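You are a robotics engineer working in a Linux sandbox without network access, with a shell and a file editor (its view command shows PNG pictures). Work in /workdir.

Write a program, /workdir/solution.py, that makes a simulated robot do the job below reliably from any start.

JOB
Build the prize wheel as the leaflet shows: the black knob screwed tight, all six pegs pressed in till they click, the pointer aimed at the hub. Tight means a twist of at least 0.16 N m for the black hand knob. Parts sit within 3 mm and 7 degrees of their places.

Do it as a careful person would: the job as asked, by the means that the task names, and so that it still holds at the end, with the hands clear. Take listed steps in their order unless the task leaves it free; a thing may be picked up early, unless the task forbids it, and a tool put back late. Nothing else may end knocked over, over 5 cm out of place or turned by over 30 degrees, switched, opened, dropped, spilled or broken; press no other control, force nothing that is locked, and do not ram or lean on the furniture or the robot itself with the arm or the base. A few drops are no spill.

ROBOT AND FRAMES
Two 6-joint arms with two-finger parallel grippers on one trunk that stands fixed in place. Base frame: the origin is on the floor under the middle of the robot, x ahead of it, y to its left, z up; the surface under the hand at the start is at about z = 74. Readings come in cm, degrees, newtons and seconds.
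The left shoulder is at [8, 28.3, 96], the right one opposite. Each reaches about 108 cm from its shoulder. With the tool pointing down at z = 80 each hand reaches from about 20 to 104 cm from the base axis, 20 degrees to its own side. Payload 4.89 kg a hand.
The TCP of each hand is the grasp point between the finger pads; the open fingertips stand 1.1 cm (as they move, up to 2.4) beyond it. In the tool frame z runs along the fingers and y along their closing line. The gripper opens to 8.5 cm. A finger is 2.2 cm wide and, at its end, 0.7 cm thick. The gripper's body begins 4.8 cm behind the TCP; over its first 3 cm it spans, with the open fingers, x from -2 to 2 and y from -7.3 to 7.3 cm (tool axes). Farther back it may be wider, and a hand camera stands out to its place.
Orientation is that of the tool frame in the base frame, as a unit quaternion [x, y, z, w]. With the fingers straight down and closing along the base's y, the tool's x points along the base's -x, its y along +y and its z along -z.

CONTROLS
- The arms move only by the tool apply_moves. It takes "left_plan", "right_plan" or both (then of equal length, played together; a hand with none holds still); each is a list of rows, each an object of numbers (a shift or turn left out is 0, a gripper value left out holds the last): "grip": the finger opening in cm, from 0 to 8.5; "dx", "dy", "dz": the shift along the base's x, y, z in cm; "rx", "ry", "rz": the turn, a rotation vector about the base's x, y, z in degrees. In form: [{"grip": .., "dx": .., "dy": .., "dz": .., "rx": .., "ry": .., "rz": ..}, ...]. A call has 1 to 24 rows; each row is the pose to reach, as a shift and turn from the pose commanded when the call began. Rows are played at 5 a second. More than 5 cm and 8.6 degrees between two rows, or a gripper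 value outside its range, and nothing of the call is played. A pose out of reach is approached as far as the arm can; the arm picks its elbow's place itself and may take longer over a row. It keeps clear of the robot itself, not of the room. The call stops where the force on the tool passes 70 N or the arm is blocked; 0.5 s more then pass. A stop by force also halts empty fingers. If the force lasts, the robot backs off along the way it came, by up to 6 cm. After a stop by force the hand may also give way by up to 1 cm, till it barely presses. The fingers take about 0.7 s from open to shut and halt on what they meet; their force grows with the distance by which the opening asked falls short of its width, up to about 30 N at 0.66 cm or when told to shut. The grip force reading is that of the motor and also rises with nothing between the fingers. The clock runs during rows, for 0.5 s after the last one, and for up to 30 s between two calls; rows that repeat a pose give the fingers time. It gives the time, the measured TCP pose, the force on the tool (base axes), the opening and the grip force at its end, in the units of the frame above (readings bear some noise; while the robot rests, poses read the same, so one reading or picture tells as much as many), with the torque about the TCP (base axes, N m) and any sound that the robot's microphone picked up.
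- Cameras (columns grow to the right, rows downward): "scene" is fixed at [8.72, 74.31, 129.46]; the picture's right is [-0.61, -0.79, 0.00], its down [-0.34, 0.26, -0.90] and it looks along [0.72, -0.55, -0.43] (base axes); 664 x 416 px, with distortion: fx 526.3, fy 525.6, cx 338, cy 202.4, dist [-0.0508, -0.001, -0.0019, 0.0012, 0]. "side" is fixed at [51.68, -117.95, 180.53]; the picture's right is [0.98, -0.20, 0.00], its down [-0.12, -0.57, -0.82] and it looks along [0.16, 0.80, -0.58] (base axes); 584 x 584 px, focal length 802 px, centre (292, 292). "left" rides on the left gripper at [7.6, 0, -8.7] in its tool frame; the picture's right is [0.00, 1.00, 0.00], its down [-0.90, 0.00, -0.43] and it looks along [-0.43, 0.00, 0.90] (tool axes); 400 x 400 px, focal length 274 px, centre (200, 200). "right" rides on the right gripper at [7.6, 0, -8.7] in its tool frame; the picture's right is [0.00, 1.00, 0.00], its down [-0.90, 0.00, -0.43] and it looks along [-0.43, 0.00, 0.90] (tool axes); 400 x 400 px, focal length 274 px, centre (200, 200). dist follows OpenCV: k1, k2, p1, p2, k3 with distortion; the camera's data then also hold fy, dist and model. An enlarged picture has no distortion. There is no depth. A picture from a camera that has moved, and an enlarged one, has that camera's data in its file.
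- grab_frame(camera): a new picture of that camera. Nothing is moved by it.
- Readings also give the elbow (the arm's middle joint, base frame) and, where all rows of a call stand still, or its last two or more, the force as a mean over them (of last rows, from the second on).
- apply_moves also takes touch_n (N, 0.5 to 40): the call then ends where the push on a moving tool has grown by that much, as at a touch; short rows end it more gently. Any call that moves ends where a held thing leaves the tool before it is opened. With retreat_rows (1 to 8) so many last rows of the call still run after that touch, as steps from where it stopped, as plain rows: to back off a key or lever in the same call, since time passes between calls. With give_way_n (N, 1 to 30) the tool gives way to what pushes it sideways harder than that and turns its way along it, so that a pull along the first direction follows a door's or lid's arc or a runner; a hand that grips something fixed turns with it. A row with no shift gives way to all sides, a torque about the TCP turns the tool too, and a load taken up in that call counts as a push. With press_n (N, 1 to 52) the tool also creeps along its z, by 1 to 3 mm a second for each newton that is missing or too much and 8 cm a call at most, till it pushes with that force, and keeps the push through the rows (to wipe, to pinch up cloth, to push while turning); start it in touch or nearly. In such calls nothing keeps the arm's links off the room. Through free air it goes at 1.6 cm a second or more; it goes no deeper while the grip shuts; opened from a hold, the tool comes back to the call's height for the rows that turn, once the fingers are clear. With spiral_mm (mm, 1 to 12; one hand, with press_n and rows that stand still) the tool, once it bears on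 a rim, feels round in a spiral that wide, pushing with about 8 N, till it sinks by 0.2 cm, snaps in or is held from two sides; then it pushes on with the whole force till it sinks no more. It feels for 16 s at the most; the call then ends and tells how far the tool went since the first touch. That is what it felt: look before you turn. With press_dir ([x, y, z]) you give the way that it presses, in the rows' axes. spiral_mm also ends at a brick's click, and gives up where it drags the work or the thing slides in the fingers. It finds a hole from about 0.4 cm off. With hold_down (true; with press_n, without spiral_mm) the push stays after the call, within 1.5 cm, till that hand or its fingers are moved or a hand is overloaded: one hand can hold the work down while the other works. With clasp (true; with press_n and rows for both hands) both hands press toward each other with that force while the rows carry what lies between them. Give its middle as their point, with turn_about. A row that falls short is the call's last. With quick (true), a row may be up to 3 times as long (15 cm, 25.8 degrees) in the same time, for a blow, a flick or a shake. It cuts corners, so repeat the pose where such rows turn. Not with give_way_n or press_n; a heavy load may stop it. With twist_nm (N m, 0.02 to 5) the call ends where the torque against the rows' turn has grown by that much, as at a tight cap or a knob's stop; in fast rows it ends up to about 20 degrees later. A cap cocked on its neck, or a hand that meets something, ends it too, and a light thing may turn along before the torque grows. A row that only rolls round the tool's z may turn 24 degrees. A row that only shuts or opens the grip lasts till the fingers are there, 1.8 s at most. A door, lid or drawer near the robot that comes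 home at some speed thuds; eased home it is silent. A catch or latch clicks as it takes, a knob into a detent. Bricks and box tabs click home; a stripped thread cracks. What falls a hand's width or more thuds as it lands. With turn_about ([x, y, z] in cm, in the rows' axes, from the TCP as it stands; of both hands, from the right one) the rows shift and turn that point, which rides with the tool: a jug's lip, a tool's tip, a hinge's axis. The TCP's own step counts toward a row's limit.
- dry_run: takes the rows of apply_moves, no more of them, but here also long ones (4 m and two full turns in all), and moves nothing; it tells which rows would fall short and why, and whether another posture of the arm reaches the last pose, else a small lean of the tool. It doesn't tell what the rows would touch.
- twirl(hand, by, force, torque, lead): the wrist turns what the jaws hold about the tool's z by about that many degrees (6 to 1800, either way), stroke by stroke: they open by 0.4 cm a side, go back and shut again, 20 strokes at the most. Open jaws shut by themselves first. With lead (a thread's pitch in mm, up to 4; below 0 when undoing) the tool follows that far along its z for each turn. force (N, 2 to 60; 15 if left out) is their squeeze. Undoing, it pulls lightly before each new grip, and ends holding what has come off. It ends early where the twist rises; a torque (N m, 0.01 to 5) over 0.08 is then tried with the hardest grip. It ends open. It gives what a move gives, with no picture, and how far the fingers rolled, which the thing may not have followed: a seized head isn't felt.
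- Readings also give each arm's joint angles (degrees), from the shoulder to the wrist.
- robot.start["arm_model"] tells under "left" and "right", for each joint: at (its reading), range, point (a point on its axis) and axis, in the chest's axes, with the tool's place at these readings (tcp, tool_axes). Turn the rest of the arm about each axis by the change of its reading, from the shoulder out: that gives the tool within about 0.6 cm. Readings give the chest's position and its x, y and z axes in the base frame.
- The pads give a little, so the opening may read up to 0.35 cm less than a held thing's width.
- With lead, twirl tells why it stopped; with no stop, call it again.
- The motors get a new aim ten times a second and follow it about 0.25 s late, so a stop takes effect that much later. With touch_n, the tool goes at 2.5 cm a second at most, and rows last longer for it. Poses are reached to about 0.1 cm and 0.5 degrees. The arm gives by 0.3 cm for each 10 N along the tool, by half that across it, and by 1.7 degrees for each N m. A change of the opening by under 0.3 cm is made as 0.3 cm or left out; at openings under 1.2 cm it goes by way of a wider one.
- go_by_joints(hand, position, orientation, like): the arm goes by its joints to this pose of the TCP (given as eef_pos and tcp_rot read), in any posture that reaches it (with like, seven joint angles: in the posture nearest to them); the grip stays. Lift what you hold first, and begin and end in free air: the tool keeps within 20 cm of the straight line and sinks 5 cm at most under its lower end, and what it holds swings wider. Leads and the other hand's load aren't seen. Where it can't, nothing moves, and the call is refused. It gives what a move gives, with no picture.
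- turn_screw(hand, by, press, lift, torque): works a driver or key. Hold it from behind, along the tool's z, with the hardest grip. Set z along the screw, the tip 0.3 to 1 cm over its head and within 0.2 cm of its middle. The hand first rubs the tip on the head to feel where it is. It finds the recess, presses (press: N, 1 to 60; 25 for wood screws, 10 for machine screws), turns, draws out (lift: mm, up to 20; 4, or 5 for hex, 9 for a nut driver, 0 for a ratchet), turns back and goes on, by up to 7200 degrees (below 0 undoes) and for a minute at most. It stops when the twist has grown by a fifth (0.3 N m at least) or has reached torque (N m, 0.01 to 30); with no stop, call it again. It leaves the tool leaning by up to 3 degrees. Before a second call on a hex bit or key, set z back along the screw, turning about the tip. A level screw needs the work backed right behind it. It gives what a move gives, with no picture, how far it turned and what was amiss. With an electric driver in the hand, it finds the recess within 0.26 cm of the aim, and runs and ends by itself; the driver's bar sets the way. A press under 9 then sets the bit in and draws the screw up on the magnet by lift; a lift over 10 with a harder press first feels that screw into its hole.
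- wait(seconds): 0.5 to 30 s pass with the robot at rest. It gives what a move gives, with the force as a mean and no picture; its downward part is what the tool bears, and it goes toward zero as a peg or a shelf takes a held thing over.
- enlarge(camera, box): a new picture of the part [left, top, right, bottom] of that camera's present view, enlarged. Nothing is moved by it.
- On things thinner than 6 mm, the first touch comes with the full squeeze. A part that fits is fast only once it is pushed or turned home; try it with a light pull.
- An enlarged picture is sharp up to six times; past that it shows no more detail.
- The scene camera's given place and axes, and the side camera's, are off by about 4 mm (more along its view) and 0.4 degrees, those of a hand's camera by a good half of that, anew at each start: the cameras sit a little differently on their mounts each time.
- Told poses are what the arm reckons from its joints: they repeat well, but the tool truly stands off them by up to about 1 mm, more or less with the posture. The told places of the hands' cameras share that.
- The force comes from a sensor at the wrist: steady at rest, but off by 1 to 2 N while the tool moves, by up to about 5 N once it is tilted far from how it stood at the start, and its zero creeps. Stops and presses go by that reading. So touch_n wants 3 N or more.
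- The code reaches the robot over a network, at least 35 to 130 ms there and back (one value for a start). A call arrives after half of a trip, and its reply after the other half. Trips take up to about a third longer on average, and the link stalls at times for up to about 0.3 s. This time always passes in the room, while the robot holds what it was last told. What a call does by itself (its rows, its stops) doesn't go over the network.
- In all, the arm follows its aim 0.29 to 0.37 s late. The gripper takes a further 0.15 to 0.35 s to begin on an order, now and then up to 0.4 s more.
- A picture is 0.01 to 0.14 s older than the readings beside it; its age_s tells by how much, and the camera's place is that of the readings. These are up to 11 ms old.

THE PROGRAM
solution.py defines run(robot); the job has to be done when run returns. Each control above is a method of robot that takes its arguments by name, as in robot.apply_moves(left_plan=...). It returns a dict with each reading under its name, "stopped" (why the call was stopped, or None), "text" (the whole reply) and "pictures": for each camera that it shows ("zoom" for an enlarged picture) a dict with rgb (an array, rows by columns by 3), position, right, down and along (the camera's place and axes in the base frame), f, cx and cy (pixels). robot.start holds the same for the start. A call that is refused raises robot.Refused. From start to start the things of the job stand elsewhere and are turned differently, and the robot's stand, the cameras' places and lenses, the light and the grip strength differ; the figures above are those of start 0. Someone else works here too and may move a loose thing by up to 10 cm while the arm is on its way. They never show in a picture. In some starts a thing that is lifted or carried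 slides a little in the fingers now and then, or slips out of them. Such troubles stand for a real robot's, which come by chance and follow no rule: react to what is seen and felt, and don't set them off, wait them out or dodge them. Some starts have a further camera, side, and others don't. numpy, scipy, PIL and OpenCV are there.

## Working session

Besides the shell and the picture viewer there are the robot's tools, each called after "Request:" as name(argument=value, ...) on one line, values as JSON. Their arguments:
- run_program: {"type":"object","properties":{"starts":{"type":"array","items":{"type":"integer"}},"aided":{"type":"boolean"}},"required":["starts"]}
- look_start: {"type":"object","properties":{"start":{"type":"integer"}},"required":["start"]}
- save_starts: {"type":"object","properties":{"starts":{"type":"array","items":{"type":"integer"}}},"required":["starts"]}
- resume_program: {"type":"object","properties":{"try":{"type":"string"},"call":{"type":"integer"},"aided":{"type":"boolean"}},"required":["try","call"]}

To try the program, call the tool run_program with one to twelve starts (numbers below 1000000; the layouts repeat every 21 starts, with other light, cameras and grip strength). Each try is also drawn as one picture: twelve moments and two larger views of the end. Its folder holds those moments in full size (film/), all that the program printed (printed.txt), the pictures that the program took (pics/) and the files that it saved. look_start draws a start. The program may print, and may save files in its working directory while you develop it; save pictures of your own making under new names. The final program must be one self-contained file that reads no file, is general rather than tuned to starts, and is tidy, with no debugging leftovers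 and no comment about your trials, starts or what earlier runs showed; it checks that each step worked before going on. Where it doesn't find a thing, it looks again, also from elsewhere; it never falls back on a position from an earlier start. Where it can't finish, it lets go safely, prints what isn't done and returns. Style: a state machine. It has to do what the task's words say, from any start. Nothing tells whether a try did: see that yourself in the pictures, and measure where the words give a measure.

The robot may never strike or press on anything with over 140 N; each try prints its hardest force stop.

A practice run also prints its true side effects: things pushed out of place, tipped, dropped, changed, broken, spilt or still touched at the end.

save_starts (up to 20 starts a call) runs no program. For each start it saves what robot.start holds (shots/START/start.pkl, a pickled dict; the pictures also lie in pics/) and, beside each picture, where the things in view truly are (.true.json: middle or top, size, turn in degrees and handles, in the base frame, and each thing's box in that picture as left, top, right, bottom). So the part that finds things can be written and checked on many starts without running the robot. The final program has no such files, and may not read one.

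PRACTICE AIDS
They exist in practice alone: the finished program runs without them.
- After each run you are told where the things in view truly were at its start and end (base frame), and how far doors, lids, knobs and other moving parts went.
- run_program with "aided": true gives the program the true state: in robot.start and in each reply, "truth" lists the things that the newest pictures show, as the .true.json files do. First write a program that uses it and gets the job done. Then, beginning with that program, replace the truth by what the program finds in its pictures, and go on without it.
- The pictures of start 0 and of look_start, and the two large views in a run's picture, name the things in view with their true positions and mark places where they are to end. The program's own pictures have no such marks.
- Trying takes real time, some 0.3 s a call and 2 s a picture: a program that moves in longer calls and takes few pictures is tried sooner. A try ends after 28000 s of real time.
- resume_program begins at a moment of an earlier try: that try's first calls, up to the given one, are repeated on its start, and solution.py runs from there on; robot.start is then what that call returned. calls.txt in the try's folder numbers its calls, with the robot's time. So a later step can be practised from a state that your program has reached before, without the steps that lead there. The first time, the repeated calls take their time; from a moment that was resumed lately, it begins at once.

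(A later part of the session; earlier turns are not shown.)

```bash
cd /workdir && cat src/4_*.py src/5_*.py
```

```text
# ---------------------------------------------------------------------------- the arms

WIDE = 8.5
MOUNT = posed((7.57, 0, -8.65), np.array([[0, 1, 0], [-0.9026, 0, -0.4305], [-0.4305, 0, 0.9026]]).T)
ARM_LENGTH, WRIST_OFFSET, WRIST_LINK, WRIST_TO_TCP = 81.7, 13.4, 10.0, 24.2
TABLE = 74.0                # a first guess; each arm measures the table's height for itself
CRUISE = 10.4               # the lowest point of hand and load travels this far over the table
DOWN = [0.0, 0.0, -1.0]
PRESS_GIVE = 0.054          # cm for each newton


class Setback(Exception):
    """A step went wrong, and the job has to look again before it goes on."""


def tip_length(opening):
    """How far the fingertips stand beyond the TCP."""
    return float(np.interp(opening, (0, 1.3, 2.5, 4.0, 5.5, 7.0, 8.5), (2.36, 2.39, 2.35, 2.2, 1.96, 1.58, 1.06)))


def box(*layers):
    """The corners of a body in the tool frame, from layers of (least x, most x, least y, most y, z)."""
    return np.array([(x, y, z) for x0, x1, y0, y1, z in layers for x in (x0, x1) for y in (y0, y1)], float)


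def hand_pieces(opening):
    """The fingers, their links and the palm, as convex pieces in the tool frame."""
    tip, half = tip_length(opening), opening / 2
    finger = [box((-0.85, 0.85, half, half + 0.7, tip), (-1.1, 1.1, half, half + 0.7, tip - 0.4),
                  (-1.1, 1.1, half, half + 0.7, tip - 3.8)),
              box((-0.8, 0.8, half + 0.7, half + 1.0, tip - 0.65), (-0.8, 0.8, half + 0.7, half + 1.45, tip - 1.1),
                  (-1.3, 1.3, half + 0.5, half + 1.45, tip - 3.6)),
              box((-1.6, 1.6, half + 0.1, half + 2.6, tip - 3.6), (-2, 2, 0.7 + 0.3 * half, 6.4 + 0.22 * half, -6.5))]
    return finger + [piece * (1, -1, 1) for piece in finger] + [box((-2, 2, -3, 3, -4.8), (-2, 2, -3, 3, -6.5))]


@functools.lru_cache(None)
def hand_points(opening):
    """Points along all edges of the hand, with its camera and what stands out behind, in the tool frame."""
    rear = [box((6.3, 9.8, -1.5, 1.5, -8.0), (6.3, 9.8, -1.5, 1.5, -11.2)),
            box((-5.3, 6.3, -1.5, 1.5, -8.0), (-5.3, 6.3, -3.8, 3.8, -11.7))]
    pairs = np.array([pair for piece in hand_pieces(opening) + rear for pair in itertools.combinations(piece, 2)])
    share = np.linspace(0, 1, 7)[:, None, None]
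    points = (pairs[:, 0] * (1 - share) + pairs[:, 1] * share).reshape(-1, 3)
    return points[np.unique(np.round(points / 0.45), axis=0, return_index=True)[1]]


class Arm:
    """One arm with its gripper and camera. The closing line is always kept level."""

    def __init__(self, robot, name):
        self.robot, self.name, self.reading = robot, name, robot.start
        self.side = 1 if name == 'left' else -1
        self.shoulder = np.array([6.0, 42.0 * self.side, 96.0 - TABLE])
        self.colour = table_colour(robot.start['pictures'][name]['rgb'])
        self.mount, self.table, self.calibrated = MOUNT, TABLE, False
        self.aim = self.pose                    # the pose last commanded
        self.snapped = False                    # whether a snap was heard since this was last cleared
        self.load, self.hold = None, None       # the kind of part in the fingers and its pose in the tool frame
        self.width = None                       # the opening with that part in them

    @property
    def pose(self):
        axes = Rotation.from_quat(self.reading[f'{self.name}_tcp_rot']).as_matrix()
        return raised(posed(self.reading[f'{self.name}_eef_pos'], axes), -self.table)

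    @property
    def opening(self):
        return self.reading[f'{self.name}_opening']

    @property
    def force(self):
        return np.array(self.reading[f'{self.name}_wrist_force'])

    @property
    def twist(self):
        """The torque against a clockwise turn."""
        return self.reading[f'{self.name}_torque'][2]

    @property
    def roll(self):
        return self.posture(self.aim)[1]

    def outward(self, point):
        """The heading of the arm's plane with the wrist over a point."""
        way = point[:2] - self.shoulder[:2]
        return heading(way) + self.side * math.degrees(math.asin(WRIST_OFFSET / max(norm(way), 20)))

    def posture(self, tool):
        """For a tool pose: how much farther the arm could stretch, the wrist's roll and the wrist's first joint."""
        wrist = tool[:3, 3] - WRIST_TO_TCP * tool[:3, 2]
        plane = self.outward(wrist)
        link = np.cross(tool[:3, 2], direction(plane + 90))
        link /= norm(link)
        joint = wrist - WRIST_LINK * link
        spare = ARM_LENGTH - math.hypot((joint - self.shoulder) @ direction(plane), joint[2] - self.shoulder[2])
        return spare, -heading((-tool[:3, 0] @ link, tool[:3, 1] @ link)), joint

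    def within_reach(self, tool, margin=0.6):
        """The pose drawn toward the shoulder as far as it has to be."""
        while self.posture(tool)[0] < margin:
            tool = frame(-0.3 * direction(heading(tool[:2, 3] - self.shoulder[:2]))) @ tool
        return tool

    def lowest(self, tool):
        """The height of the lowest point of hand and load."""
        points = hand_points(0.0)
        if self.load:
            points = np.vstack([points, apply(self.hold, self.load.points)])
        return apply(tool, points)[:, 2].min()

    def aloft(self, tool):
        return self.within_reach(raised(tool, max(CRUISE - self.lowest(tool), 0)))

    def facing(self, point, distance, turn=0.0, floor=0.0):
        """A pose with a point that far ahead of the TCP and the hand above a floor; it leans out as far as needed."""
        for lean in range(0, 30, 5):
            tool = tool_at(point, self.outward(point) + turn, lean * math.cos(math.radians(turn))) @ frame((0, 0, -distance))
            tool = raised(tool, max(floor - self.lowest(tool), 0))
            if self.posture(tool)[0] > 1:
                break
        return self.within_reach(tool)

    def vantage(self, point, distance, turn=0.0):
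        return self.facing(point, distance, turn, CRUISE)

    def call(self, control, **arguments):
        """Gives an order. Returns why it was stopped, or None."""
        self.reading = getattr(self.robot, control)(**arguments)
        self.snapped |= 'snap' in str(self.reading.get('heard'))
        stopped = self.reading['stopped'] or ('out of reach' if 'out of reach' in self.reading['text'] else None)
        # The motors leave a small error standing. Only what goes beyond it tells that the aim has changed.
        pose = self.pose
        shift = np.clip(self.aim[:3, 3] - pose[:3, 3], -0.06, 0.06)
        turn = np.clip(Rotation.from_matrix(self.aim[:3, :3] @ pose[:3, :3].T).as_rotvec(degrees=True), -0.3, 0.3)
        exact = stopped is None and control == 'apply_moves' and 'press_n' not in arguments
        self.aim = posed(pose[:3, 3] + shift, nudge(shift, turn)[:3, :3] @ pose[:3, :3]) if exact else pose
        if self.load and self.opening < self.width - 0.4:
            kind, self.load = self.load, None
            raise Setback(f'the {kind.name} slipped out of the fingers')
        return stopped

    def play(self, rows, **options):
        return self.call('apply_moves', **{f'{self.name}_plan': rows}, **options)

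    def move(self, *poses, step=3.5, grip=None, **options):
        """Goes in straight legs through the poses, step cm a row. Returns why it was stopped, or None."""
        def place(tool):
            middle = self.outward(tool[:3, 3])
            return np.r_[tool[:3, 3], middle + wrap(yaw_of(tool) - middle), lean_of(tool)]
        path = []
        for leg in itertools.pairwise((self.aim, *poses)):
            a, b = map(place, leg)
            margin = min(0.6, *(self.posture(end)[0] for end in leg)) - 0.05
            rows = math.ceil(norm((b - a)[:3]) / step + norm((b - a)[3:]) / 7.5 - 0.05)
            path += [self.within_reach(tool_at(p[:3], *p[3:]), margin) for p in np.linspace(a, b, rows + 1)[1:]]
        return self.follow(path + [poses[-1]], grip, **options)

    def follow(self, path, grip=None, **options):
        """Plays one row for each pose. Returns why it was stopped, or None."""
        for first in range(0, len(path), 20):
            now, leg = self.aim, path[first:first + 20]
            rows = [row(tool[:3, 3] - now[:3, 3], tool[:3, :3] @ now[:3, :3].T, grip) for tool in leg]
            self.aim = leg[-1]
            if stopped := self.play(rows, **options):
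                return stopped
        return None

    def go(self, *poses, **options):
        """A move through free air."""
        if self.move(*poses, **options):
            raise Setback(f'the {self.name} arm was stopped on its way')

    def travel(self, goal, grip=None):
        """Goes up, across and down to a pose."""
        self.go(self.aloft(self.aim), self.aloft(goal), goal, step=2.5 if self.load else 4.0, grip=grip)

    def press(self, force, rows=5, **options):
        """Pushes straight down on the spot."""
        return self.play([row()] * rows, press_n=force, press_dir=DOWN, **options)

    def ease_off(self):
        """Takes back what a push has left the arm's aim below the hand."""
        self.play([row((0, 0, PRESS_GIVE * max(self.force[2], 0)))])

    def screw(self, axis, angle, step, lead=0.0, **options):
        """Turns clockwise straight above a point, step degrees a row, and sinks by lead cm a turn."""
        angles = np.linspace(0, angle, max(math.ceil(abs(angle) / step), 1) + 1)[1:]
        path = [tool_at((*axis[:2], self.aim[2, 3] - lead * a / 360), yaw_of(self.aim) - a) for a in angles]
        return self.follow(path + path[-1:] * 2, **options)

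        self.play([row(grip=opening)])

    def look(self, point=None, size=None):
        """The camera's whole view, or the part that many cm wide round a point, enlarged."""
        if point is None:
            picture, = self.robot.grab_frame(camera=self.name)['pictures'].values()
        else:
            whole = self.robot.start['pictures'][self.name]
            side = whole['rgb'].shape[0]
            x, y, depth = apply(inv(self.pose @ self.mount), point)
            half = int(np.clip(whole['f'] * size / max(depth, 1) / 2, side / 12 + 1, side / 2 - 1))
            u, v = (int(np.clip(side / 2 + whole['f'] * a / max(depth, 1), half, side - half)) for a in (x, y))
            picture = self.robot.enlarge(camera=self.name, box=[u - half, v - half, u + half, v + half])['pictures']['zoom']
        if self.colour is None:
            self.colour = table_colour(picture['rgb'])
        axes = Rotation.from_matrix(np.c_[picture['right'], picture['down'], picture['along']] @ MOUNT[:3, :3].T)
        view = View(picture, self.colour, posed(self.pose[:3, 3], axes.as_matrix()), self.mount)
        view.hide(hand_pieces(self.opening), view.tool)
        return view

    def look_past(self, point=None, size=None):
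        """A view in which the part in the fingers counts as hidden too."""
        view = self.look(point, size)
        if self.load:
            view.hide(self.load.solid, view.tool @ self.hold)
        return view


def row(shift=(0, 0, 0), turn=np.eye(3), grip=None):
    values = (*shift, *Rotation.from_matrix(turn).as_rotvec(degrees=True))
    entries = dict(zip(('dx', 'dy', 'dz', 'rx', 'ry', 'rz'), map(float, values)))
    return entries if grip is None else {**entries, 'grip': float(grip)}


# ---------------------------------------------------------------------------- choosing a hand and a grasp

JAW_GAP = 1.2               # the jaws are this much wider than a part that they are about to take
LET_GO = 0.6                # and this much wider than one that they release
LEANS = (0, 3, -3, 6, -6, 10, -10, 15, -15, 20, -20, 25, -25, 30, -30)
RIGHTING_LEANS = (30, 55, 60, -30, -55, -60)    # against the axis of a lying part, so that it can be stood up
DEAD_END = 40               # the cost of a resting place from which no single grasp leads on
PAD = np.array([(x, 0, -z) for x in np.linspace(-1.1, 1.1, 45) for z in np.arange(0, 3.8, 0.05) if abs(x) < 0.86 + 0.625 * z])


@dataclass
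class Grasp:
    cost: float
    arm: Arm
    tool: np.ndarray
    width: float            # of the part, along the closing line
    snug: bool              # whether the part is held so that it can be fitted; if not, it can only be moved aside


def pillars(things):
    """Rows of (x, y, radius, top): upright cylinders round the pieces of (kind, pose) pairs."""
    rows = []
    for kind, pose in things:
        for piece in kind.solid:
            points = apply(pose, piece)
            middle = (points.min(axis=0) + points.max(axis=0))[:2] / 2
            rows.append((*middle, norm(points[:, :2] - middle, axis=1).max(), points[:, 2].max()))
    return np.reshape(rows, (-1, 4))


def pads_over(point, tips, yaw, lean, width):
    """The tool pose with the middle of the pads on a point and the fingertips at a height."""
    pad = apply(tool_at((0, 0, 0), yaw, lean), PAD + (0, 0, tip_length(width)))
    height = tips - pad[:, 2].min()
    off_level = np.abs(pad[:, 2] + height - point[2])
    level = pad[off_level < off_level.min() + 0.08]
    return tool_at((*(point[:2] - level[:, :2].mean(axis=0)), height), yaw, lean)


def snug_grasps(kind, pose):
    """(cost, tool pose, width) for the grasps that hold a part square to its axis, with a level closing line."""
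    leans = RIGHTING_LEANS if kind.lying(pose) else LEANS
    floor = kind.lowest(pose) + min(kind.tips, 0.1)
    headings = kind.grips or range(0, 360, 15)
    if upturned(pose):
        pose = pose @ frame(2 * np.array(kind.waist), pitch=180)
    if tilt_of(pose) > 1:
        uphill = heading(pose[2, :2])
        headings = [a for a in (uphill, uphill + 180) if not kind.grips or min(abs(wrap(a - grip)) for grip in kind.grips) < 8]
    for yaw, lean in itertools.product(headings, leans):
        tool = pose @ pads_over(np.array(kind.waist), kind.tips, yaw, lean, kind.width)
        tool = raised(tool, max(floor - apply(tool, PAD + (0, 0, tip_length(kind.width)))[:, 2].min(), 0))
        yield 0.0 if leans is RIGHTING_LEANS else 0.4 * max(abs(lean) - kind.easy_lean, 0), tool, kind.width


def loose_grasps(kind, pose):
    """(cost, tool pose, width) for grasps from any side and off the middle, for a part that is hard to get at."""
    for turn in range(0, 360, 15):
        axes = frame(yaw=yaw_of(pose) + turn)
        points = apply(inv(axes) @ pose, kind.points)
        low, high = points.min(axis=0), points.max(axis=0)
        width = high[1] - low[1]
        for aside, lean in itertools.product((0, 0.4, -0.4, 0.8, -0.8), (0, 15, -15, 30)) if width < WIDE - JAW_GAP else ():
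            middle = (low + high) / 2 + (aside, 0, 0)
            tool = axes @ pads_over(middle, max(low[2] + 0.1, middle[2] - 0.8), 0, lean, width)
            yield 2 + 3 * abs(aside) + 3 * abs(math.sin(math.radians(2 * turn))) + width / 2, tool, width


def strain(arm, tool, opening, rise, obstacles):
    """How awkward a pose is, with a straight way of rise above it; infinite if it can't be taken."""
    spare, roll, joint = arm.posture(raised(tool, rise))
    if spare < 0.6 or abs(roll) > 155 or abs(tool[2, 1]) > 0.15 or not -62 < lean_of(tool) < 37 or joint[2] - rise < 10:
        return math.inf
    points = apply(tool, hand_points(round(opening, 1)))
    near = obstacles[(obstacles[:, 3] > points[:, 2].min()) & (norm(obstacles[:, :2] - tool[:2, 3], axis=1) < obstacles[:, 2] + 17)]
    points = points[points[:, 2] < near[:, 3].max(initial=0) + 1]
    aside = np.hypot(points[:, :1] - near[:, 0], points[:, 1:2] - near[:, 1]) - near[:, 2]
    gap = np.maximum(aside, points[:, 2:] - near[:, 3]).min(initial=9.0)
    if gap < 0.15:
        return math.inf
    return abs(lean_of(tool)) / 10 + (roll / 70) ** 2 + 3 * max(1 - gap, 0) + 0.4 * max(3 - spare, 0) + 3 * max(1.6 - spare, 0)


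def find_grasps(arms, kind, pose, obstacles, snug=True):
    """The grasps that the arms can take, the easiest first."""
    grasps = [Grasp(cost + strain(arm, tool, width + JAW_GAP, kind.top, obstacles), arm, tool, width, snug)
              for cost, tool, width in (snug_grasps if snug else loose_grasps)(kind, pose) for arm in arms]
    return sorted((grasp for grasp in grasps if grasp.cost < math.inf), key=lambda grasp: grasp.cost)


def way_out(kind, pose, obstacles):
    """The level shift that takes a hemmed-in part into the most room."""
    points = apply(pose, kind.points)[:, None, :2]

    def room(shift):
        return (norm(points + shift[:2] - obstacles[:, :2], axis=2) - obstacles[:, 2]).min(initial=9.0)
    return max((3 * direction(a) for a in range(0, 360, 15)), key=lambda shift: room(shift / 3) + room(shift * 2 / 3) + room(shift))


def clear_of(point, obstacles):
    """The obstacles without those that stand on a point, as what a part is threaded on does."""
    return obstacles[norm(obstacles[:, :2] - point[:2], axis=1) > 1.2]


def placing_strain(arm, kind, tool, width, goal, obstacles):
    """How awkward it is to set a part at a goal with the tool in a pose. The knob is screwed on from straight above."""
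    if kind is KNOB and goal[2, 3] > HUB_TOP and tilt_of(tool) < 178:
        return math.inf
    return strain(arm, tool, width + LET_GO, kind.stroke + 1, clear_of(goal[:, 3], obstacles))


def placeable(arms, kind, seat, obstacles):
    """Whether any grasp at all can bring a part to a seat."""
    return any(placing_strain(arm, kind, tool, width, seat, obstacles) < math.inf
               for _, tool, width in snug_grasps(kind, seat) for arm in arms)


def best_turn(arm, kind, hold, width, goal, obstacles):
    """The cost of setting a held part at a goal, and the best of the turns that leave the part looking the same."""
    return min((placing_strain(arm, kind, goal @ frame(yaw=turn) @ inv(hold), width, goal, obstacles), turn)
               for turn in range(0, 360, kind.period or 15))


def easiest(grasps, kind, pose, goal, obstacles):
    """The cost of the easiest way to take a part to a goal in one grasp, and that grasp; None if there is none."""
    best, placing = (math.inf, None), {}
    for grasp in grasps:
        if grasp.cost >= best[0]:
            break
        hold = inv(grasp.tool) @ pose
        alike = grasp.snug and not kind.period and tilt_of(goal) < 1
        key = (grasp.arm, round(hold[0, 2], 2)) if alike else id(grasp)
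        if key not in placing:
            placing[key] = best_turn(grasp.arm, kind, hold, grasp.width, goal, obstacles)[0]
        if grasp.cost + placing[key] < best[0]:
            best = grasp.cost + placing[key], grasp
    return best


def onward_cost(arms, kind, pose, seat, obstacles):
    """The cost of the next move from a pose: to the seat, or for a lying knob, to stand it up where it is."""
    goal = frame((*pose[:2, 3], 0)) if kind is KNOB and kind.lying(pose) else seat
    return easiest(find_grasps(arms, kind, pose, obstacles), kind, pose, goal, obstacles)[0]


def plan_rest(grasps, kind, pose, spots, seat, obstacles, arms):
    """The cost, grasp and resting pose of the best way to one of some free spots, with the next move in mind."""
    upright = [grasp for grasp in grasps if grasp.snug] if kind is KNOB and kind.lying(pose) else []
    laid = frame(pitch=90) if upturned(pose) else pose
    laid = kind.resting(frame(-apply(laid, kind.waist)) @ laid, 0)
    yaws = range(0, 360 if tilt_of(pose) > 1 else kind.period or 1, 30)
    best = math.inf, None, None
    for spot in spots:
        for options, rest in [(upright, frame((*spot, 0)))] + [(grasps, frame((*spot, 0), yaw) @ laid) for yaw in yaws]:
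            cost, grasp = easiest(options, kind, pose, rest, obstacles)
            if cost < best[0]:
                cost += min(onward_cost(arms, kind, rest, seat, obstacles), DEAD_END) + 15 * kind.lying(rest)
                best = min(best, (cost, grasp, rest), key=lambda way: way[0])
    return best
```

```bash
cd /workdir && cat src/6_*.py
```

```text
# ---------------------------------------------------------------------------- what stands where

FAR_EDGE = 104.0            # no hand reaches beyond this
NO_OBSTACLES = np.zeros((0, 4))


@dataclass(eq=False)
class Step:
    kind: Kind
    offset: np.ndarray      # the seat, from the wheel for a peg and from the base otherwise
    hover: float            # from this high over the seat the camera sees past the part
    marks: list = None      # outlines at the seat, in its frame


@dataclass(eq=False)
class Sighting:
    kind: Kind
    pose: np.ndarray
    score: float

    @property
    def middle(self):
        return apply(self.pose, self.kind.waist)

    @property
    def sure(self):
        return self.score > 0.72 or self.kind is WHEEL

    def near(self, other, distance):
        return norm((self.middle - other.middle)[:2]) < distance


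def leaflet():
    def under(kind, depth):
        return [([piece - (0, 0, depth) for piece in pieces], colour) for pieces, colour in kind.marks]
    return [Step(DISC, frame((0, 0, BASE_TOP)), 7.0),
            Step(WHEEL, frame((0, 0, WHEEL_SEAT)), 7.0),
            Step(WASHER, frame((0, 0, HUB_TOP)), 4.0),
            Step(KNOB, frame((0, 0, KNOB_SEAT)), 4.5, under(WASHER, KNOB_SEAT - HUB_TOP)),
            *(Step(PEG, frame(HOLE_RING * direction(a) + (0, 0, WHEEL_FACE - WHEEL_SEAT)), 4.0, PEG_HOLE) for a in range(0, 360, 60)),
            Step(POST, frame((SOCKET, 0, BASE_TOP)), 4.6, POST_HOLE),
            Step(POINTER, frame((SOCKET, 0, POST_SHOULDER)), 6.0, under(POST, POST_SHOULDER - BASE_TOP))]


class Bench:
    """The base with what is built on it, and the loose parts as they were last seen."""

    def __init__(self):
        self.base, self.wheel = None, None
        self.todo, self.built, self.loose = leaflet(), [], []
        self.mistaken = []                  # sightings that did not stand a closer look
        self.trays = NO_OBSTACLES           # the edges of trays round the chosen part, if it lies on the table

    def seat(self, step):
        return (self.wheel if step.kind is PEG else self.base) @ step.offset

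    def obstacles(self, but=None):
        fitted = [(step.kind, self.seat(step)) for step in self.built]
        loose = [(part.kind, part.pose) for part in self.loose if part is not but and part.sure]
        return np.vstack([pillars([(BASE, self.base)] + fitted + loose), self.trays])

    def around(self, part):
        """The obstacles round a loose part; what it rests on is none."""
        obstacles = self.obstacles(but=part)
        return obstacles[obstacles[:, 3] > part.kind.lowest(part.pose) + 0.2]

    def workable(self, arms, shift):
        """Whether the hands could do all steps that are left if the base were shifted."""
        things = [(BASE, frame(shift) @ self.base)]
        for step in self.built + self.todo:
            seat = frame(shift) @ self.seat(step)
            if step in self.todo and not placeable(arms, step.kind, seat, pillars(things)):
                return False
            things.append((step.kind, seat))
        return True

    def way_into_reach(self, arms):
        """The shortest clear shift of the base that brings it well into reach; None if there is none."""
        base = pillars([(BASE, self.base)])
        others = np.vstack([pillars((part.kind, part.pose) for part in self.loose if part.sure), self.trays])
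        others = others[(norm(others[:, None, :2] - base[:, :2], axis=2) > base[:, 2]).all(axis=1)]

        def cost(shift):
            room = norm(others[:, None, :2] - base[:, :2] - shift[:2], axis=2) - others[:, 2:3] - base[:, 2]
            return norm(shift) + 10 * max(0.5 - room.min(initial=1.0), 0)
        shifts = sorted((length * direction(a) for length in range(3, 14) for a in range(90, 271, 15)), key=cost)
        return next((shift for shift in shifts if all(self.workable(arms, shift * k) for k in (1, 1 - 2 / norm(shift)))), None)

    def sightings(self, kind):
        return [part for part in self.loose if part.kind is kind]

    def rounds(self):
        """The loose parts that look the same from all sides."""
        return [part for part in self.loose if not part.kind.period and not part.kind.lying(part.pose)]

    def forget(self, part):
        self.loose = [old for old in self.loose if old is not part]

    def note(self, part):
        """Enters a sure sighting in place of the others of that part."""
        self.loose = [old for old in self.loose if old.kind is not part.kind or old.kind is PEG and not old.near(part, 1.2)] + [part]

    def enter(self, step, done):
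        """Counts a step as done, or as still to do."""
        if step.kind is WHEEL:
            self.wheel = self.seat(step)
        if done:
            self.built.append(self.todo.pop(self.todo.index(step)))
        else:
            self.todo.insert(0, self.built.pop())

    def attitudes(self, kind, view, mask):
        """The ways in which a part can rest on what a patch lies on: the table, the wheel, the base or its tray."""
        carriers = [top for carrier, pose, top in ((WHEEL, self.wheel, WHEEL_FACE), (BASE, self.base, BASE_TOP))
                    if pose is not None and sample(view.cover(carrier.solid, pose), centroid(mask)) > 0.5]
        on_table = share_round(view, mask, cloth) > 0.5 and WHEEL_FACE not in carriers
        level = 0.0 if on_table else carriers[0] if carriers else kind.tray
        upright = frame((0, 0, level)) if level == kind.tray > 0 else kind.resting(frame(), level)
        return [upright] + [kind.resting(frame(pitch=tilt), level) for tilt, _ in kind.fallen]

    def can_be(self, part):
        """Whether a sighting is within reach and is not a fitted part, a wheel's hub or a known mistake."""
        others = [Sighting(step.kind, self.seat(step), 1.0) for step in self.built] + self.mistaken
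        hubs = [wheel.pose for wheel in self.sightings(WHEEL)] + [self.wheel] * (self.wheel is not None)
        return (part.middle[0] < FAR_EDGE and not any(other.kind is part.kind and other.near(part, 1.2) for other in others)
                and (part.kind is not POST or all(apart(part.pose, hub) > 2.5 for hub in hubs)))

    def spot(self, kind, view):
        """The loose parts of a kind that a view may show, the likeliest first; a patch can give several."""
        if kind is WHEEL:
            found = spot_wheel(view, 0.0)
        else:
            found = [match_patch(kind, view, mask, pose) for mask in blobs(view, kind.blob) for pose in self.attitudes(kind, view, mask)]
        parts = [Sighting(kind, pose, score - 0.08 * kind.lying(pose)) for pose, score in found if kind is WHEEL or score > 0.55]
        return sorted(filter(self.can_be, parts), key=lambda part: -part.score)

    def scan(self, view):
        """Notes the loose parts in a view, and forgets those that are no longer there."""
        if self.base is None:
            self.spot_base(view)
        for kind in dict.fromkeys(step.kind for step in self.todo):
            for old in self.sightings(kind):
                if view.shows(apply(old.pose, kind.points)).all() and filled(kind, view, old.pose) < 0.1:
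                    self.forget(old)
            for new in self.spot(kind, view):
                same = [old for old in self.sightings(kind) if old.near(new, kind.radius + 0.8)]
                if all(old.score < new.score or not old.near(new, 1.5) for old in same):
                    self.loose = [old for old in self.loose if old not in same] + [new]

    def spot_base(self, view):
        """Finds the base anew in a view; tells whether it is there."""
        found = spot_axle(view) if self.wheel is None else spot_wheel(view, WHEEL_SEAT)
        for pose, _ in found:
            if self.wheel is not None:
                self.wheel = pose
            self.base = turn_to_nose(view, pose)
        return bool(found)

    def track(self, views, whole):
        """Corrects the poses of wheel and base, and the base's turn if the views show the whole; tells whether they fit."""
        wheel = self.wheel
        if wheel is not None:
            wheel, quality = refine(WHEEL.marks[:1], views, wheel, 0.8, turn=0)
            if quality < 0.5:
                return False
            wheel = turn_to_sectors(views[0], wheel)
            for view, step in itertools.product(views, self.built):
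                view.hide(step.kind.solid, wheel if step.kind is WHEEL else self.seat(step))
        guesses = [self.base, turn_to_nose(views[0], self.base)] if whole else [self.base]
        base, quality = max((refine(BASE.marks, views, guess, 0.8, turn=30 * whole) for guess in guesses), key=lambda o: o[1])
        if quality > 0.6:
            self.base, self.wheel = base, wheel
        return quality > 0.6
```

```bash
cd /workdir && sed -n 1,260p src/7_*.py
```

```text
# ---------------------------------------------------------------------------- the job

STATIONS = ((75, 36), (76, -18), (78, 8), (88, 45), (88, 15), (88, -15), (62, -15), (62, 15), (62, 45), (75, 62), (75, -42))
RELAY_STATIONS = ((64, 5), (64, -20), (64, 30), (82, 5))
CALIBRATION_VIEWS = ((0, 0, (0, 0, 16)), (65, 0, (3, 4, 9)), (30, 25, (-1, -3, 12)),
                     (-30, -15, (5, 4, 12)), (-65, 0, (3, -4, 9)), (0, 0, (0, 0, 6)))     # turn, lean, where in the tool frame
VIEW_TURNS = (0, 70, -70, 130)          # after each setback a part is looked at from another side
KNOB_TIGHT, KNOB_AIM = 0.19, 0.25       # N m; both have a margin over the 0.16 asked for
MAX_ROLL, MAX_STROKES = 145, 14
MAX_SETBACKS = 12                       # in one step


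class State(enum.Enum):
    SURVEY = enum.auto()
    CALIBRATE = enum.auto()
    CHOOSE = enum.auto()
    PULL = enum.auto()
    FIND = enum.auto()
    PLAN = enum.auto()
    DRAG = enum.auto()
    PICK = enum.auto()
    SET_DOWN = enum.auto()
    AIM = enum.auto()
    INSERT = enum.auto()
    THREAD = enum.auto()
    TIGHTEN = enum.auto()
    CLICK = enum.auto()
    PRESS = enum.auto()
    CHECK = enum.auto()
    RECOVER = enum.auto()
    LEAVE = enum.auto()
    DONE = enum.auto()


class Job:
    """The state machine: each state is the method of its name and returns the next state."""

    def __init__(self, robot):
        self.robot = robot
        self.arms = [Arm(robot, 'left'), Arm(robot, 'right')]
        self.arm = self.arms[0]         # the arm at work
        self.bench = Bench()
        self.step = None                # the step in hand
        self.part = None                # the loose part chosen for it
        self.grasp = None               # how that part is taken
        self.rest = None                # where it is set down on its way, if it takes two grasps
        self.goal = None                # where the held part is to go
        self.lost_at = None             # where the hand was when it last came up empty
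        self.setbacks = 0

    def run(self):
        state = State.SURVEY
        while state is not State.DONE:
            try:
                state = getattr(self, state.name.lower())()
            except (Setback, self.robot.Refused) as trouble:
                print(f'{state.name.lower()}: {trouble}')
                self.setbacks += 1
                state = State.RECOVER
            if self.setbacks > MAX_SETBACKS and state is State.RECOVER:
                state = State.LEAVE if self.setbacks <= MAX_SETBACKS + 3 else State.DONE
        left = ', '.join(step.kind.name for step in self.bench.todo)
        print(f'not done: {left}' if left else 'the prize wheel is built')

    # ------------------------------------------------------------------------ the hands

    def other(self, arm):
        return self.arms[arm is self.arms[0]]

    def park(self, arm):
        """Takes an arm out of the way; a load stays over the table, where it came from."""
        spot = np.array([44.0, 46.0 * arm.side, 26.0])
        if arm.load:
            arm.travel(arm.aloft(self.part.pose @ inv(arm.hold)))
        elif norm(arm.pose[:3, 3] - spot) > 3:
            arm.travel(tool_at(spot, arm.outward(spot)))

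    def use(self, arm):
        """Gives the table to one arm."""
        self.park(self.other(arm))
        self.arm = arm
        return arm

    def gap(self):
        """How far the held part is above its goal."""
        return (self.arm.pose @ self.arm.hold)[2, 3] - self.goal[2, 3]

    def release(self):
        """Lets go and backs off; the part counts as loose until its step is checked."""
        arm = self.arm
        self.part = Sighting(arm.load, arm.pose @ arm.hold, 1.0)
        self.bench.note(self.part)
        arm.load = None
        arm.set_grip(arm.width + LET_GO)
        arm.go(arm.within_reach(raised(arm.aim, self.part.kind.top + 0.3)), step=1.0)

    def put(self, rest):
        """Sets the held part down by touch."""
        arm = self.use(self.arm)
        turn = best_turn(arm, arm.load, arm.hold, arm.width, rest, self.bench.obstacles())[1]
        tool = rest @ frame(yaw=turn) @ inv(arm.hold)
        arm.travel(arm.within_reach(raised(tool, 1.5 - arm.load.bottom)))
        arm.move(raised(tool, -0.05), step=0.4, touch_n=5)
        self.release()

    def grasps(self, part, snug=True):
        """The ways to take a loose part."""
        return find_grasps(self.arms, part.kind, part.pose, self.bench.around(part), snug)

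    def direct_way(self, part):
        """The cost and the grasp that take a part to its seat in one go."""
        return easiest(self.grasps(part), part.kind, part.pose, self.bench.seat(self.step), self.bench.obstacles(but=part))

    # ------------------------------------------------------------------------ the cameras

    def stations(self, places=STATIONS):
        """Views of the table from one place after another."""
        for point in np.c_[places, np.zeros(len(places))]:
            free = [arm for arm in self.arms if arm.load is None]
            arm = self.use(min(free, key=lambda arm: norm(arm.shoulder - point)))
            arm.travel(arm.vantage(point, 23), grip=WIDE)
            yield arm.look()

    def search(self, found):
        """Looks over the table until found() holds; tells whether it came to that."""
        views = self.stations()
        while not found():
            view = next(views, None)
            if view is None:
                return False
            self.bench.scan(view)
        return True

    def measure_base(self):
        """Measures the base from above, and seeks it if it has moved. Returns the view. A held wheel blocks its hand's view."""
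        bench, worker = self.bench, self.arm
        try:
            for _ in range(4):
                arm = self.use(self.other(worker) if worker.load is WHEEL else worker)
                middle = apply(bench.base, (2.5, 0, 0))
                arm.travel(arm.vantage(middle, 22), grip=None if arm.load else WIDE)
                view = arm.look_past()
                if not bench.track([view], whole=True):
                    if not bench.spot_base(arm.look_past()) and not any(map(bench.spot_base, self.stations())):
                        break
                elif norm(apply(bench.base, (2.5, 0, 0)) - middle) < 1.5:
                    return view
            raise Setback('the base is nowhere to be seen')
        finally:
            self.arm = worker

    def examine(self, part):
        """Measures a loose part from two sides. Tells whether it is there, and forgets it if not."""
        arm, kind, bench = self.arm, part.kind, self.bench
        above = arm.vantage(part.middle, 12 + kind.radius / 2, VIEW_TURNS[self.setbacks % len(VIEW_TURNS)])
        views = []
        for aside in (-3.5, 3.5):
            arm.travel(arm.within_reach(above @ frame((0, aside, 0))), grip=WIDE)
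            views.append(arm.look(part.middle, 2 * kind.radius + 6))
        seen = sorted((new for new in bench.spot(kind, views[0]) if new.near(part, 3)), key=lambda new: norm(new.middle - part.middle))
        pose, quality = measure(kind, views, [new.pose for new in seen if new.near(seen[0], 1.2)] + [part.pose])
        there = kind.fits(pose, quality) and kind.lowest(pose) > -0.3 and filled(kind, views[0], pose) > 0.5
        bench.forget(part)
        if not there:
            bench.mistaken.append(part)
        if not there or kind.lowest(pose) < 0.3 or kind.lying(pose):
            view = arm.look()
            bench.scan(view)
            bench.trays = tray_edges(view)
        if there:
            part.pose, part.score = pose, 1.0
            bench.note(part)
        return there

    def glance(self, part, slack):
        """Makes sure from near that a loose part is still in its place, and corrects that place."""
        kind = part.kind
        view = self.arm.look(part.middle, 2 * kind.radius + 4)
        pose, quality = refine(kind.marks_in(part.pose), [view], part.pose, slack, turn=kind.turn_spread(part.pose))
        if not kind.fits(pose, quality) or apart(pose, part.pose) > 2 * slack:
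            self.bench.forget(part)
            raise Setback(f'the {kind.name} is not where it was')
        part.pose = pose

    # ------------------------------------------------------------------------ states

    def survey(self):
        """Looks till the base and a part of each kind are seen well. What stays unsure is sought again in its turn."""
        bench = self.bench
        self.search(lambda: bench.base is not None and all(any(part.sure for part in bench.sightings(step.kind)) for step in bench.todo))
        if bench.base is None or not bench.rounds():
            bench.mistaken.clear()
            raise Setback('the kit is nowhere to be seen')
        return State.CALIBRATE

    def calibrate(self):
        """Finds how each camera sits on its hand, and the table's height, from several views of a round part."""
        bench = self.bench
        for arm in reversed(self.arms):
            if arm.calibrated:
                continue
            part = min(bench.rounds(), key=lambda p: (not p.sure, max(norm(p.middle - arm.shoulder), 78) - 20 * p.score - p.kind.radius))
            bench.mistaken.append(part)
            self.use(arm).travel(arm.vantage(part.middle, 16), grip=WIDE)
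            self.glance(part, 1.0)
            middle, views = part.middle, []
            for turn, lean, spot in CALIBRATION_VIEWS:
                arm.go(arm.within_reach(tool_at(middle, arm.outward(middle) + turn, lean) @ frame(-np.array(spot))))
                views.append(arm.look(middle, 2 * part.kind.radius + 3.5))
            mount, pose, quality = fit_mount(part.kind, views, part.pose)
            if quality < 0.7:
                bench.forget(part)
                raise Setback(f'the {arm.name} camera could not be calibrated')
            arm.mount, arm.calibrated = mount, True
            arm.table += pose[2, 3] - part.pose[2, 3]
            arm.aim = raised(arm.aim, part.pose[2, 3] - pose[2, 3])
        bench.mistaken.clear()
        self.measure_base()
        return State.CHOOSE

    def choose(self):
        """Takes the next step; of the holes, the farthest comes first, so that no peg stands in the hand's way."""
        todo = self.bench.todo
        if not todo:
            return State.LEAVE
        alike = [step for step in todo if step.kind is todo[0].kind]
        self.step = max(alike, key=lambda step: norm(self.bench.seat(step)[:2, 3] - self.arms[0].shoulder[:2]))
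        return State.FIND if placeable(self.arms, self.step.kind, self.bench.seat(self.step), self.bench.obstacles()) else State.PULL

    def pull(self):
        """Draws a base that stands too far off into reach, by the knob or else the wheel's hub."""
        bench = self.bench
        bench.trays = tray_edges(self.measure_base())
        handle = next((step for step in reversed(bench.built) if step.kind in (WHEEL, KNOB)), None)
        grasps = handle and find_grasps(self.arms, handle.kind, bench.seat(handle), clear_of(bench.base[:, 3], bench.obstacles()))
        shift = bench.way_into_reach(self.arms) if grasps else None
        if shift is not None:
            grasp = grasps[0]
            arm = self.use(grasp.arm)
            arm.travel(raised(grasp.tool, handle.kind.top), grip=grasp.width + JAW_GAP)
            arm.go(grasp.tool, step=0.5, touch_n=8)
            arm.set_grip(0)
            arm.move(frame(shift) @ arm.aim, step=0.3, touch_n=18)
            arm.set_grip(grasp.width + JAW_GAP)
        raise Setback(f'the seat of the {self.step.kind.name} was out of reach')

    def find(self):
        """Chooses a part and measures it: a dropped one first, then the surest and handiest."""
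        kind, bench = self.step.kind, self.bench
        bench.trays = NO_OBSTACLES
        if not self.search(lambda: bench.sightings(kind)):
            bench.mistaken.clear()
            self.setbacks += 2
            raise Setback(f'the {kind.name} is nowhere to be seen')
        ways = {part: self.direct_way(part) for part in bench.sightings(kind)}

        def rank(part):
            dropped = self.lost_at is not None and apart(part.pose, self.lost_at) < 20 and abs(part.pose[2, 3] - kind.tray) > 0.1
            return min(ways[part][0], 12) * (kind is PEG) - 25 * part.score - 20 * dropped
        self.part = min(ways, key=rank)
```

```bash
cd /workdir && sed -n 261,490p src/7_*.py
```

```text
        grasp = ways[self.part][1]
        self.use(grasp.arm if grasp else min(self.arms, key=lambda arm: norm(arm.shoulder - self.part.middle)))
        return State.PLAN if self.examine(self.part) else State.FIND

    def plan(self):
        """Chooses hand and grasp. A part that can't go to its seat in one grasp goes to a free place first."""
        part, bench = self.part, self.bench
        self.grasp, self.rest = self.direct_way(part)[1], None
        if self.grasp:
            return State.PICK
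        grasps = self.grasps(part) or self.grasps(part, snug=False)
        if not grasps:
            return State.DRAG
        best = math.inf, None, None
        for view in self.stations(RELAY_STATIONS):
            spots = free_spots(view, part.kind.width / 2 + 2.6)[:6]
            way = plan_rest(grasps, part.kind, part.pose, spots, bench.seat(self.step), bench.obstacles(but=part), self.arms)
            best = min(best, way, key=lambda way: way[0])
            if best[0] < DEAD_END:
                break
        _, self.grasp, self.rest = best
        if self.grasp is None:
            bench.forget(part)
            raise Setback(f'there is no free place for the {part.kind.name}')
        return State.PICK

    def drag(self):
        """Draws a part that the fingers can't get round into the open, under the shut fingertips."""
        part, obstacles = self.part, self.bench.around(self.part)
        top = (*part.middle[:2], apply(part.pose, part.kind.points)[:, 2].max())
        tools = [tool_at(top, yaw, lean) @ frame((0, 0, -tip_length(0))) for yaw in range(0, 360, 30) for lean in (0, 15)]
        cost, arm, tool = min(((strain(arm, tool, 0, 3, obstacles), arm, tool) for arm in self.arms for tool in tools), key=lambda o: o[0])
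        self.bench.forget(part)
        if cost < math.inf:
            self.use(arm).travel(raised(tool, 1.5), grip=0)
            arm.move(raised(tool, -0.3), step=0.25, touch_n=4)
            arm.move(frame(way_out(part.kind, part.pose, obstacles)) @ arm.aim, step=0.25, press_n=4, press_dir=DOWN)
        raise Setback(f'the {part.kind.name} was hemmed in')

    def pick(self):
        grasp, part, kind = self.grasp, self.part, self.part.kind
        arm, hold = self.use(grasp.arm), inv(grasp.tool) @ part.pose
        above = apply(part.pose, kind.points)[:, 2].max() - arm.lowest(grasp.tool) + 0.5
        hover = arm.vantage(part.middle, 10) if kind.lying(part.pose) else arm.within_reach(raised(grasp.tool, above + 1.5))
        arm.travel(hover, grip=grasp.width + JAW_GAP)
        self.glance(part, 0.4)
        tool = part.pose @ inv(hold)
        if kind.lying(part.pose):
            arm.travel(raised(tool, above + 1.5))
        arm.go(raised(tool, above), step=1.0)
        arm.go(tool, step=0.5, touch_n=8)
        arm.set_grip(0)
        self.bench.forget(part)
        if abs(arm.opening - grasp.width) > (0.4 if grasp.snug else grasp.width / 2):
            arm.set_grip(grasp.width + JAW_GAP)
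            raise Setback(f'the fingers did not get hold of the {kind.name}')
        arm.load, arm.width, arm.hold = kind, arm.opening, inv(arm.pose) @ part.pose
        arm.hold[1, 3] = hold[1, 3]
        if kind is KNOB and apart(part.pose, self.bench.base) < 0.5:
            self.goal = part.pose
            return State.THREAD
        arm.go(raised(arm.aim, 0.8 - kind.bottom), step=0.4)
        self.lost_at = None
        return State.AIM if self.rest is None else State.SET_DOWN

    def set_down(self):
        self.put(self.rest)
        self.setbacks += 1
        return State.FIND if self.setbacks <= MAX_SETBACKS else State.LEAVE

    def aim(self):
        """Carries the part near its seat, backed off along the fingers so that the camera sees past it, and measures the seat."""
        arm, step, bench = self.use(self.arm), self.step, self.bench
        kind, seat = step.kind, bench.seat(step)
        cost, turn = best_turn(arm, kind, arm.hold, arm.width, seat, bench.obstacles())
        if cost == math.inf:
            self.rest = self.part.pose
            return State.SET_DOWN
        tool = seat @ frame(yaw=turn) @ inv(arm.hold)
        back = (step.hover + self.setbacks % 3) / tool[2, 2] ** 2
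        views = []
        for aside in (5, -5) if kind is WHEEL else (0,):
            (arm.go if views else arm.travel)(arm.within_reach(tool @ frame((0, aside, -back))))
            views.append(arm.look_past(seat[:3, 3], 5) if step.marks else arm.look_past())
        if step.marks:
            seat, quality = refine(step.marks, views, seat, 0.4, turn=0)
            found = quality > 0.5
        else:
            found, seat = bench.track(views, whole=False), bench.seat(step)
        if not found:
            raise Setback(f'the seat of the {kind.name} is not where it was')
        self.goal = seat @ frame(yaw=turn)
        return State.INSERT

    def insert(self):
        """Lowers the part by touch; where it bears on a rim, the hand feels for the hole."""
        arm, kind = self.arm, self.step.kind
        tool = self.goal @ inv(arm.hold)
        arm.snapped = False
        arm.go(arm.within_reach(raised(tool, self.step.hover)), raised(tool, kind.stroke + 1.0), step=1.5)
        arm.move(raised(tool, -0.05), step=0.25, touch_n=5)
        if kind is KNOB:
            return State.THREAD
        entered = kind.stroke - 0.3
        for force in (6, 10, 10, 14, 14):
            if arm.snapped or self.gap() < (entered if kind is PEG else 0.07):
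                break
            if force > 6 and self.gap() > entered:
                arm.press(force, spiral_mm=4)
            else:
                arm.press(force, rows=8)
            if self.gap() > 0.3 and kind is not PEG:
                arm.move(raised(arm.aim, -self.gap() - 0.05), step=0.25, touch_n=5)
        if self.gap() > entered - 0.1 * (kind is not PEG) and not arm.snapped:
            raise Setback(f'the {kind.name} does not go in')
        if kind is PEG:
            return State.CLICK
        self.release()
        return State.CHECK

    def thread(self):
        """Turns the knob under a light push, then tries it with a light pull."""
        arm, axis = self.arm, self.goal[:3, 3]
        for _ in range(2):
            arm.press(3)
            arm.screw(axis, arm.roll + MAX_ROLL, 6, press_n=3, press_dir=DOWN, twist_nm=0.1)
            arm.ease_off()
            level = arm.aim
            if arm.move(raised(level, 0.6), step=0.06, touch_n=3):
                arm.go(level)
                return State.TIGHTEN
            arm.screw(axis, arm.roll - MAX_ROLL, 8)
        raise Setback('the knob has not caught the thread')

    def tighten(self):
        """Runs the knob down in strokes, and ends in small steps till the wrist feels it tight."""
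        arm, axis, twist = self.arm, self.goal[:3, 3], 0.0
        for _ in range(MAX_STROKES):
            arm.set_grip(KNOB.width + JAW_GAP)
            zero = arm.twist
            arm.screw(axis, -KNOB.period * ((MAX_ROLL + 15 - arm.roll) // KNOB.period), 8)
            arm.set_grip(0)
            if arm.screw(axis, arm.roll + MAX_ROLL, 3.5, THREAD_PITCH, twist_nm=0.1):
                for _ in range(8):
                    if twist < KNOB_AIM:
                        arm.screw(axis, 3, 1)
                        twist = max(twist, arm.twist - zero)
            if twist > KNOB_TIGHT:
                break
        self.release()
        if twist <= KNOB_TIGHT:
            raise Setback('the knob does not get tight')
        return State.CHECK

    def click(self):
        """Presses the peg in the fingers till it snaps in, or till it slides in them."""
        arm = self.arm
        for force in (12, 17, 22, 27):
            if not arm.snapped and self.gap() > -0.2:
                arm.press(force, rows=8)
        self.release()
        return State.CHECK if arm.snapped else State.PRESS

    def press(self):
        """Presses a peg that stands in its hole with the shut fingertips; they turn to and fro, so that it doesn't bind."""
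        arm, top = self.arm, apply(self.goal, (0, 0, PEG.top))
        tool = arm.facing(top, tip_length(0))
        arm.travel(raised(tool, 1.5), grip=0)
        for force in (15, 25, 35):
            if not arm.move(raised(tool, -0.6), step=0.25, touch_n=5):
                raise Setback('the peg has fallen out of its hole')
            if arm.pose[2, 3] - tool[2, 3] < 0.1:
                return State.CHECK
            arm.follow([turned(arm.aim, 15 * math.sin(i * math.pi / 8), top) for i in range(17)], press_n=force, press_dir=DOWN)
            arm.ease_off()
            arm.go(raised(tool, 1.5), step=0.5)
            if arm.snapped:
                return State.CHECK
        raise Setback('the peg has not clicked')

    def check(self):
        """Looks whether the part is on its seat, and where base and wheel stand now."""
        step, bench = self.step, self.bench
        bench.forget(self.part)
        bench.enter(step, done=True)
        view = self.measure_base()
        if step.kind is not WHEEL and filled(step.kind, view, bench.seat(step)) < 0.25:
            bench.enter(step, done=False)
            raise Setback(f'the {step.kind.name} is not on its seat')
        self.setbacks = 0
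        return State.CHOOSE

    def recover(self):
        """Backs off and looks again at what may have changed. A part that keeps failing is put back and taken anew."""
        arm, bench = self.arm, self.bench
        if not all(a.calibrated for a in self.arms):
            return State.SURVEY
        if arm.move(arm.aloft(arm.aim), step=0.5, touch_n=7) and arm.load:
            self.release()
        if arm.load:
            self.measure_base()
            if self.setbacks % 3 == 0 and self.rest is None:
                self.rest = self.part.pose
            return State.AIM if self.rest is None else State.SET_DOWN
        self.lost_at = frame((*arm.aim[:2, 3], 0))
        arm.travel(arm.vantage(self.lost_at[:3, 3], 23), grip=WIDE)
        below = arm.look()
        for view in (self.measure_base(), below):
            bench.scan(view)
        return State.CHOOSE

    def leave(self):
        """Puts back what is still held and takes both hands clear."""
        if self.arm.load:
            self.put(self.part.pose)
        for arm in self.arms:
            self.park(arm)
        return State.DONE


def run(robot):
    Job(robot).run()
```

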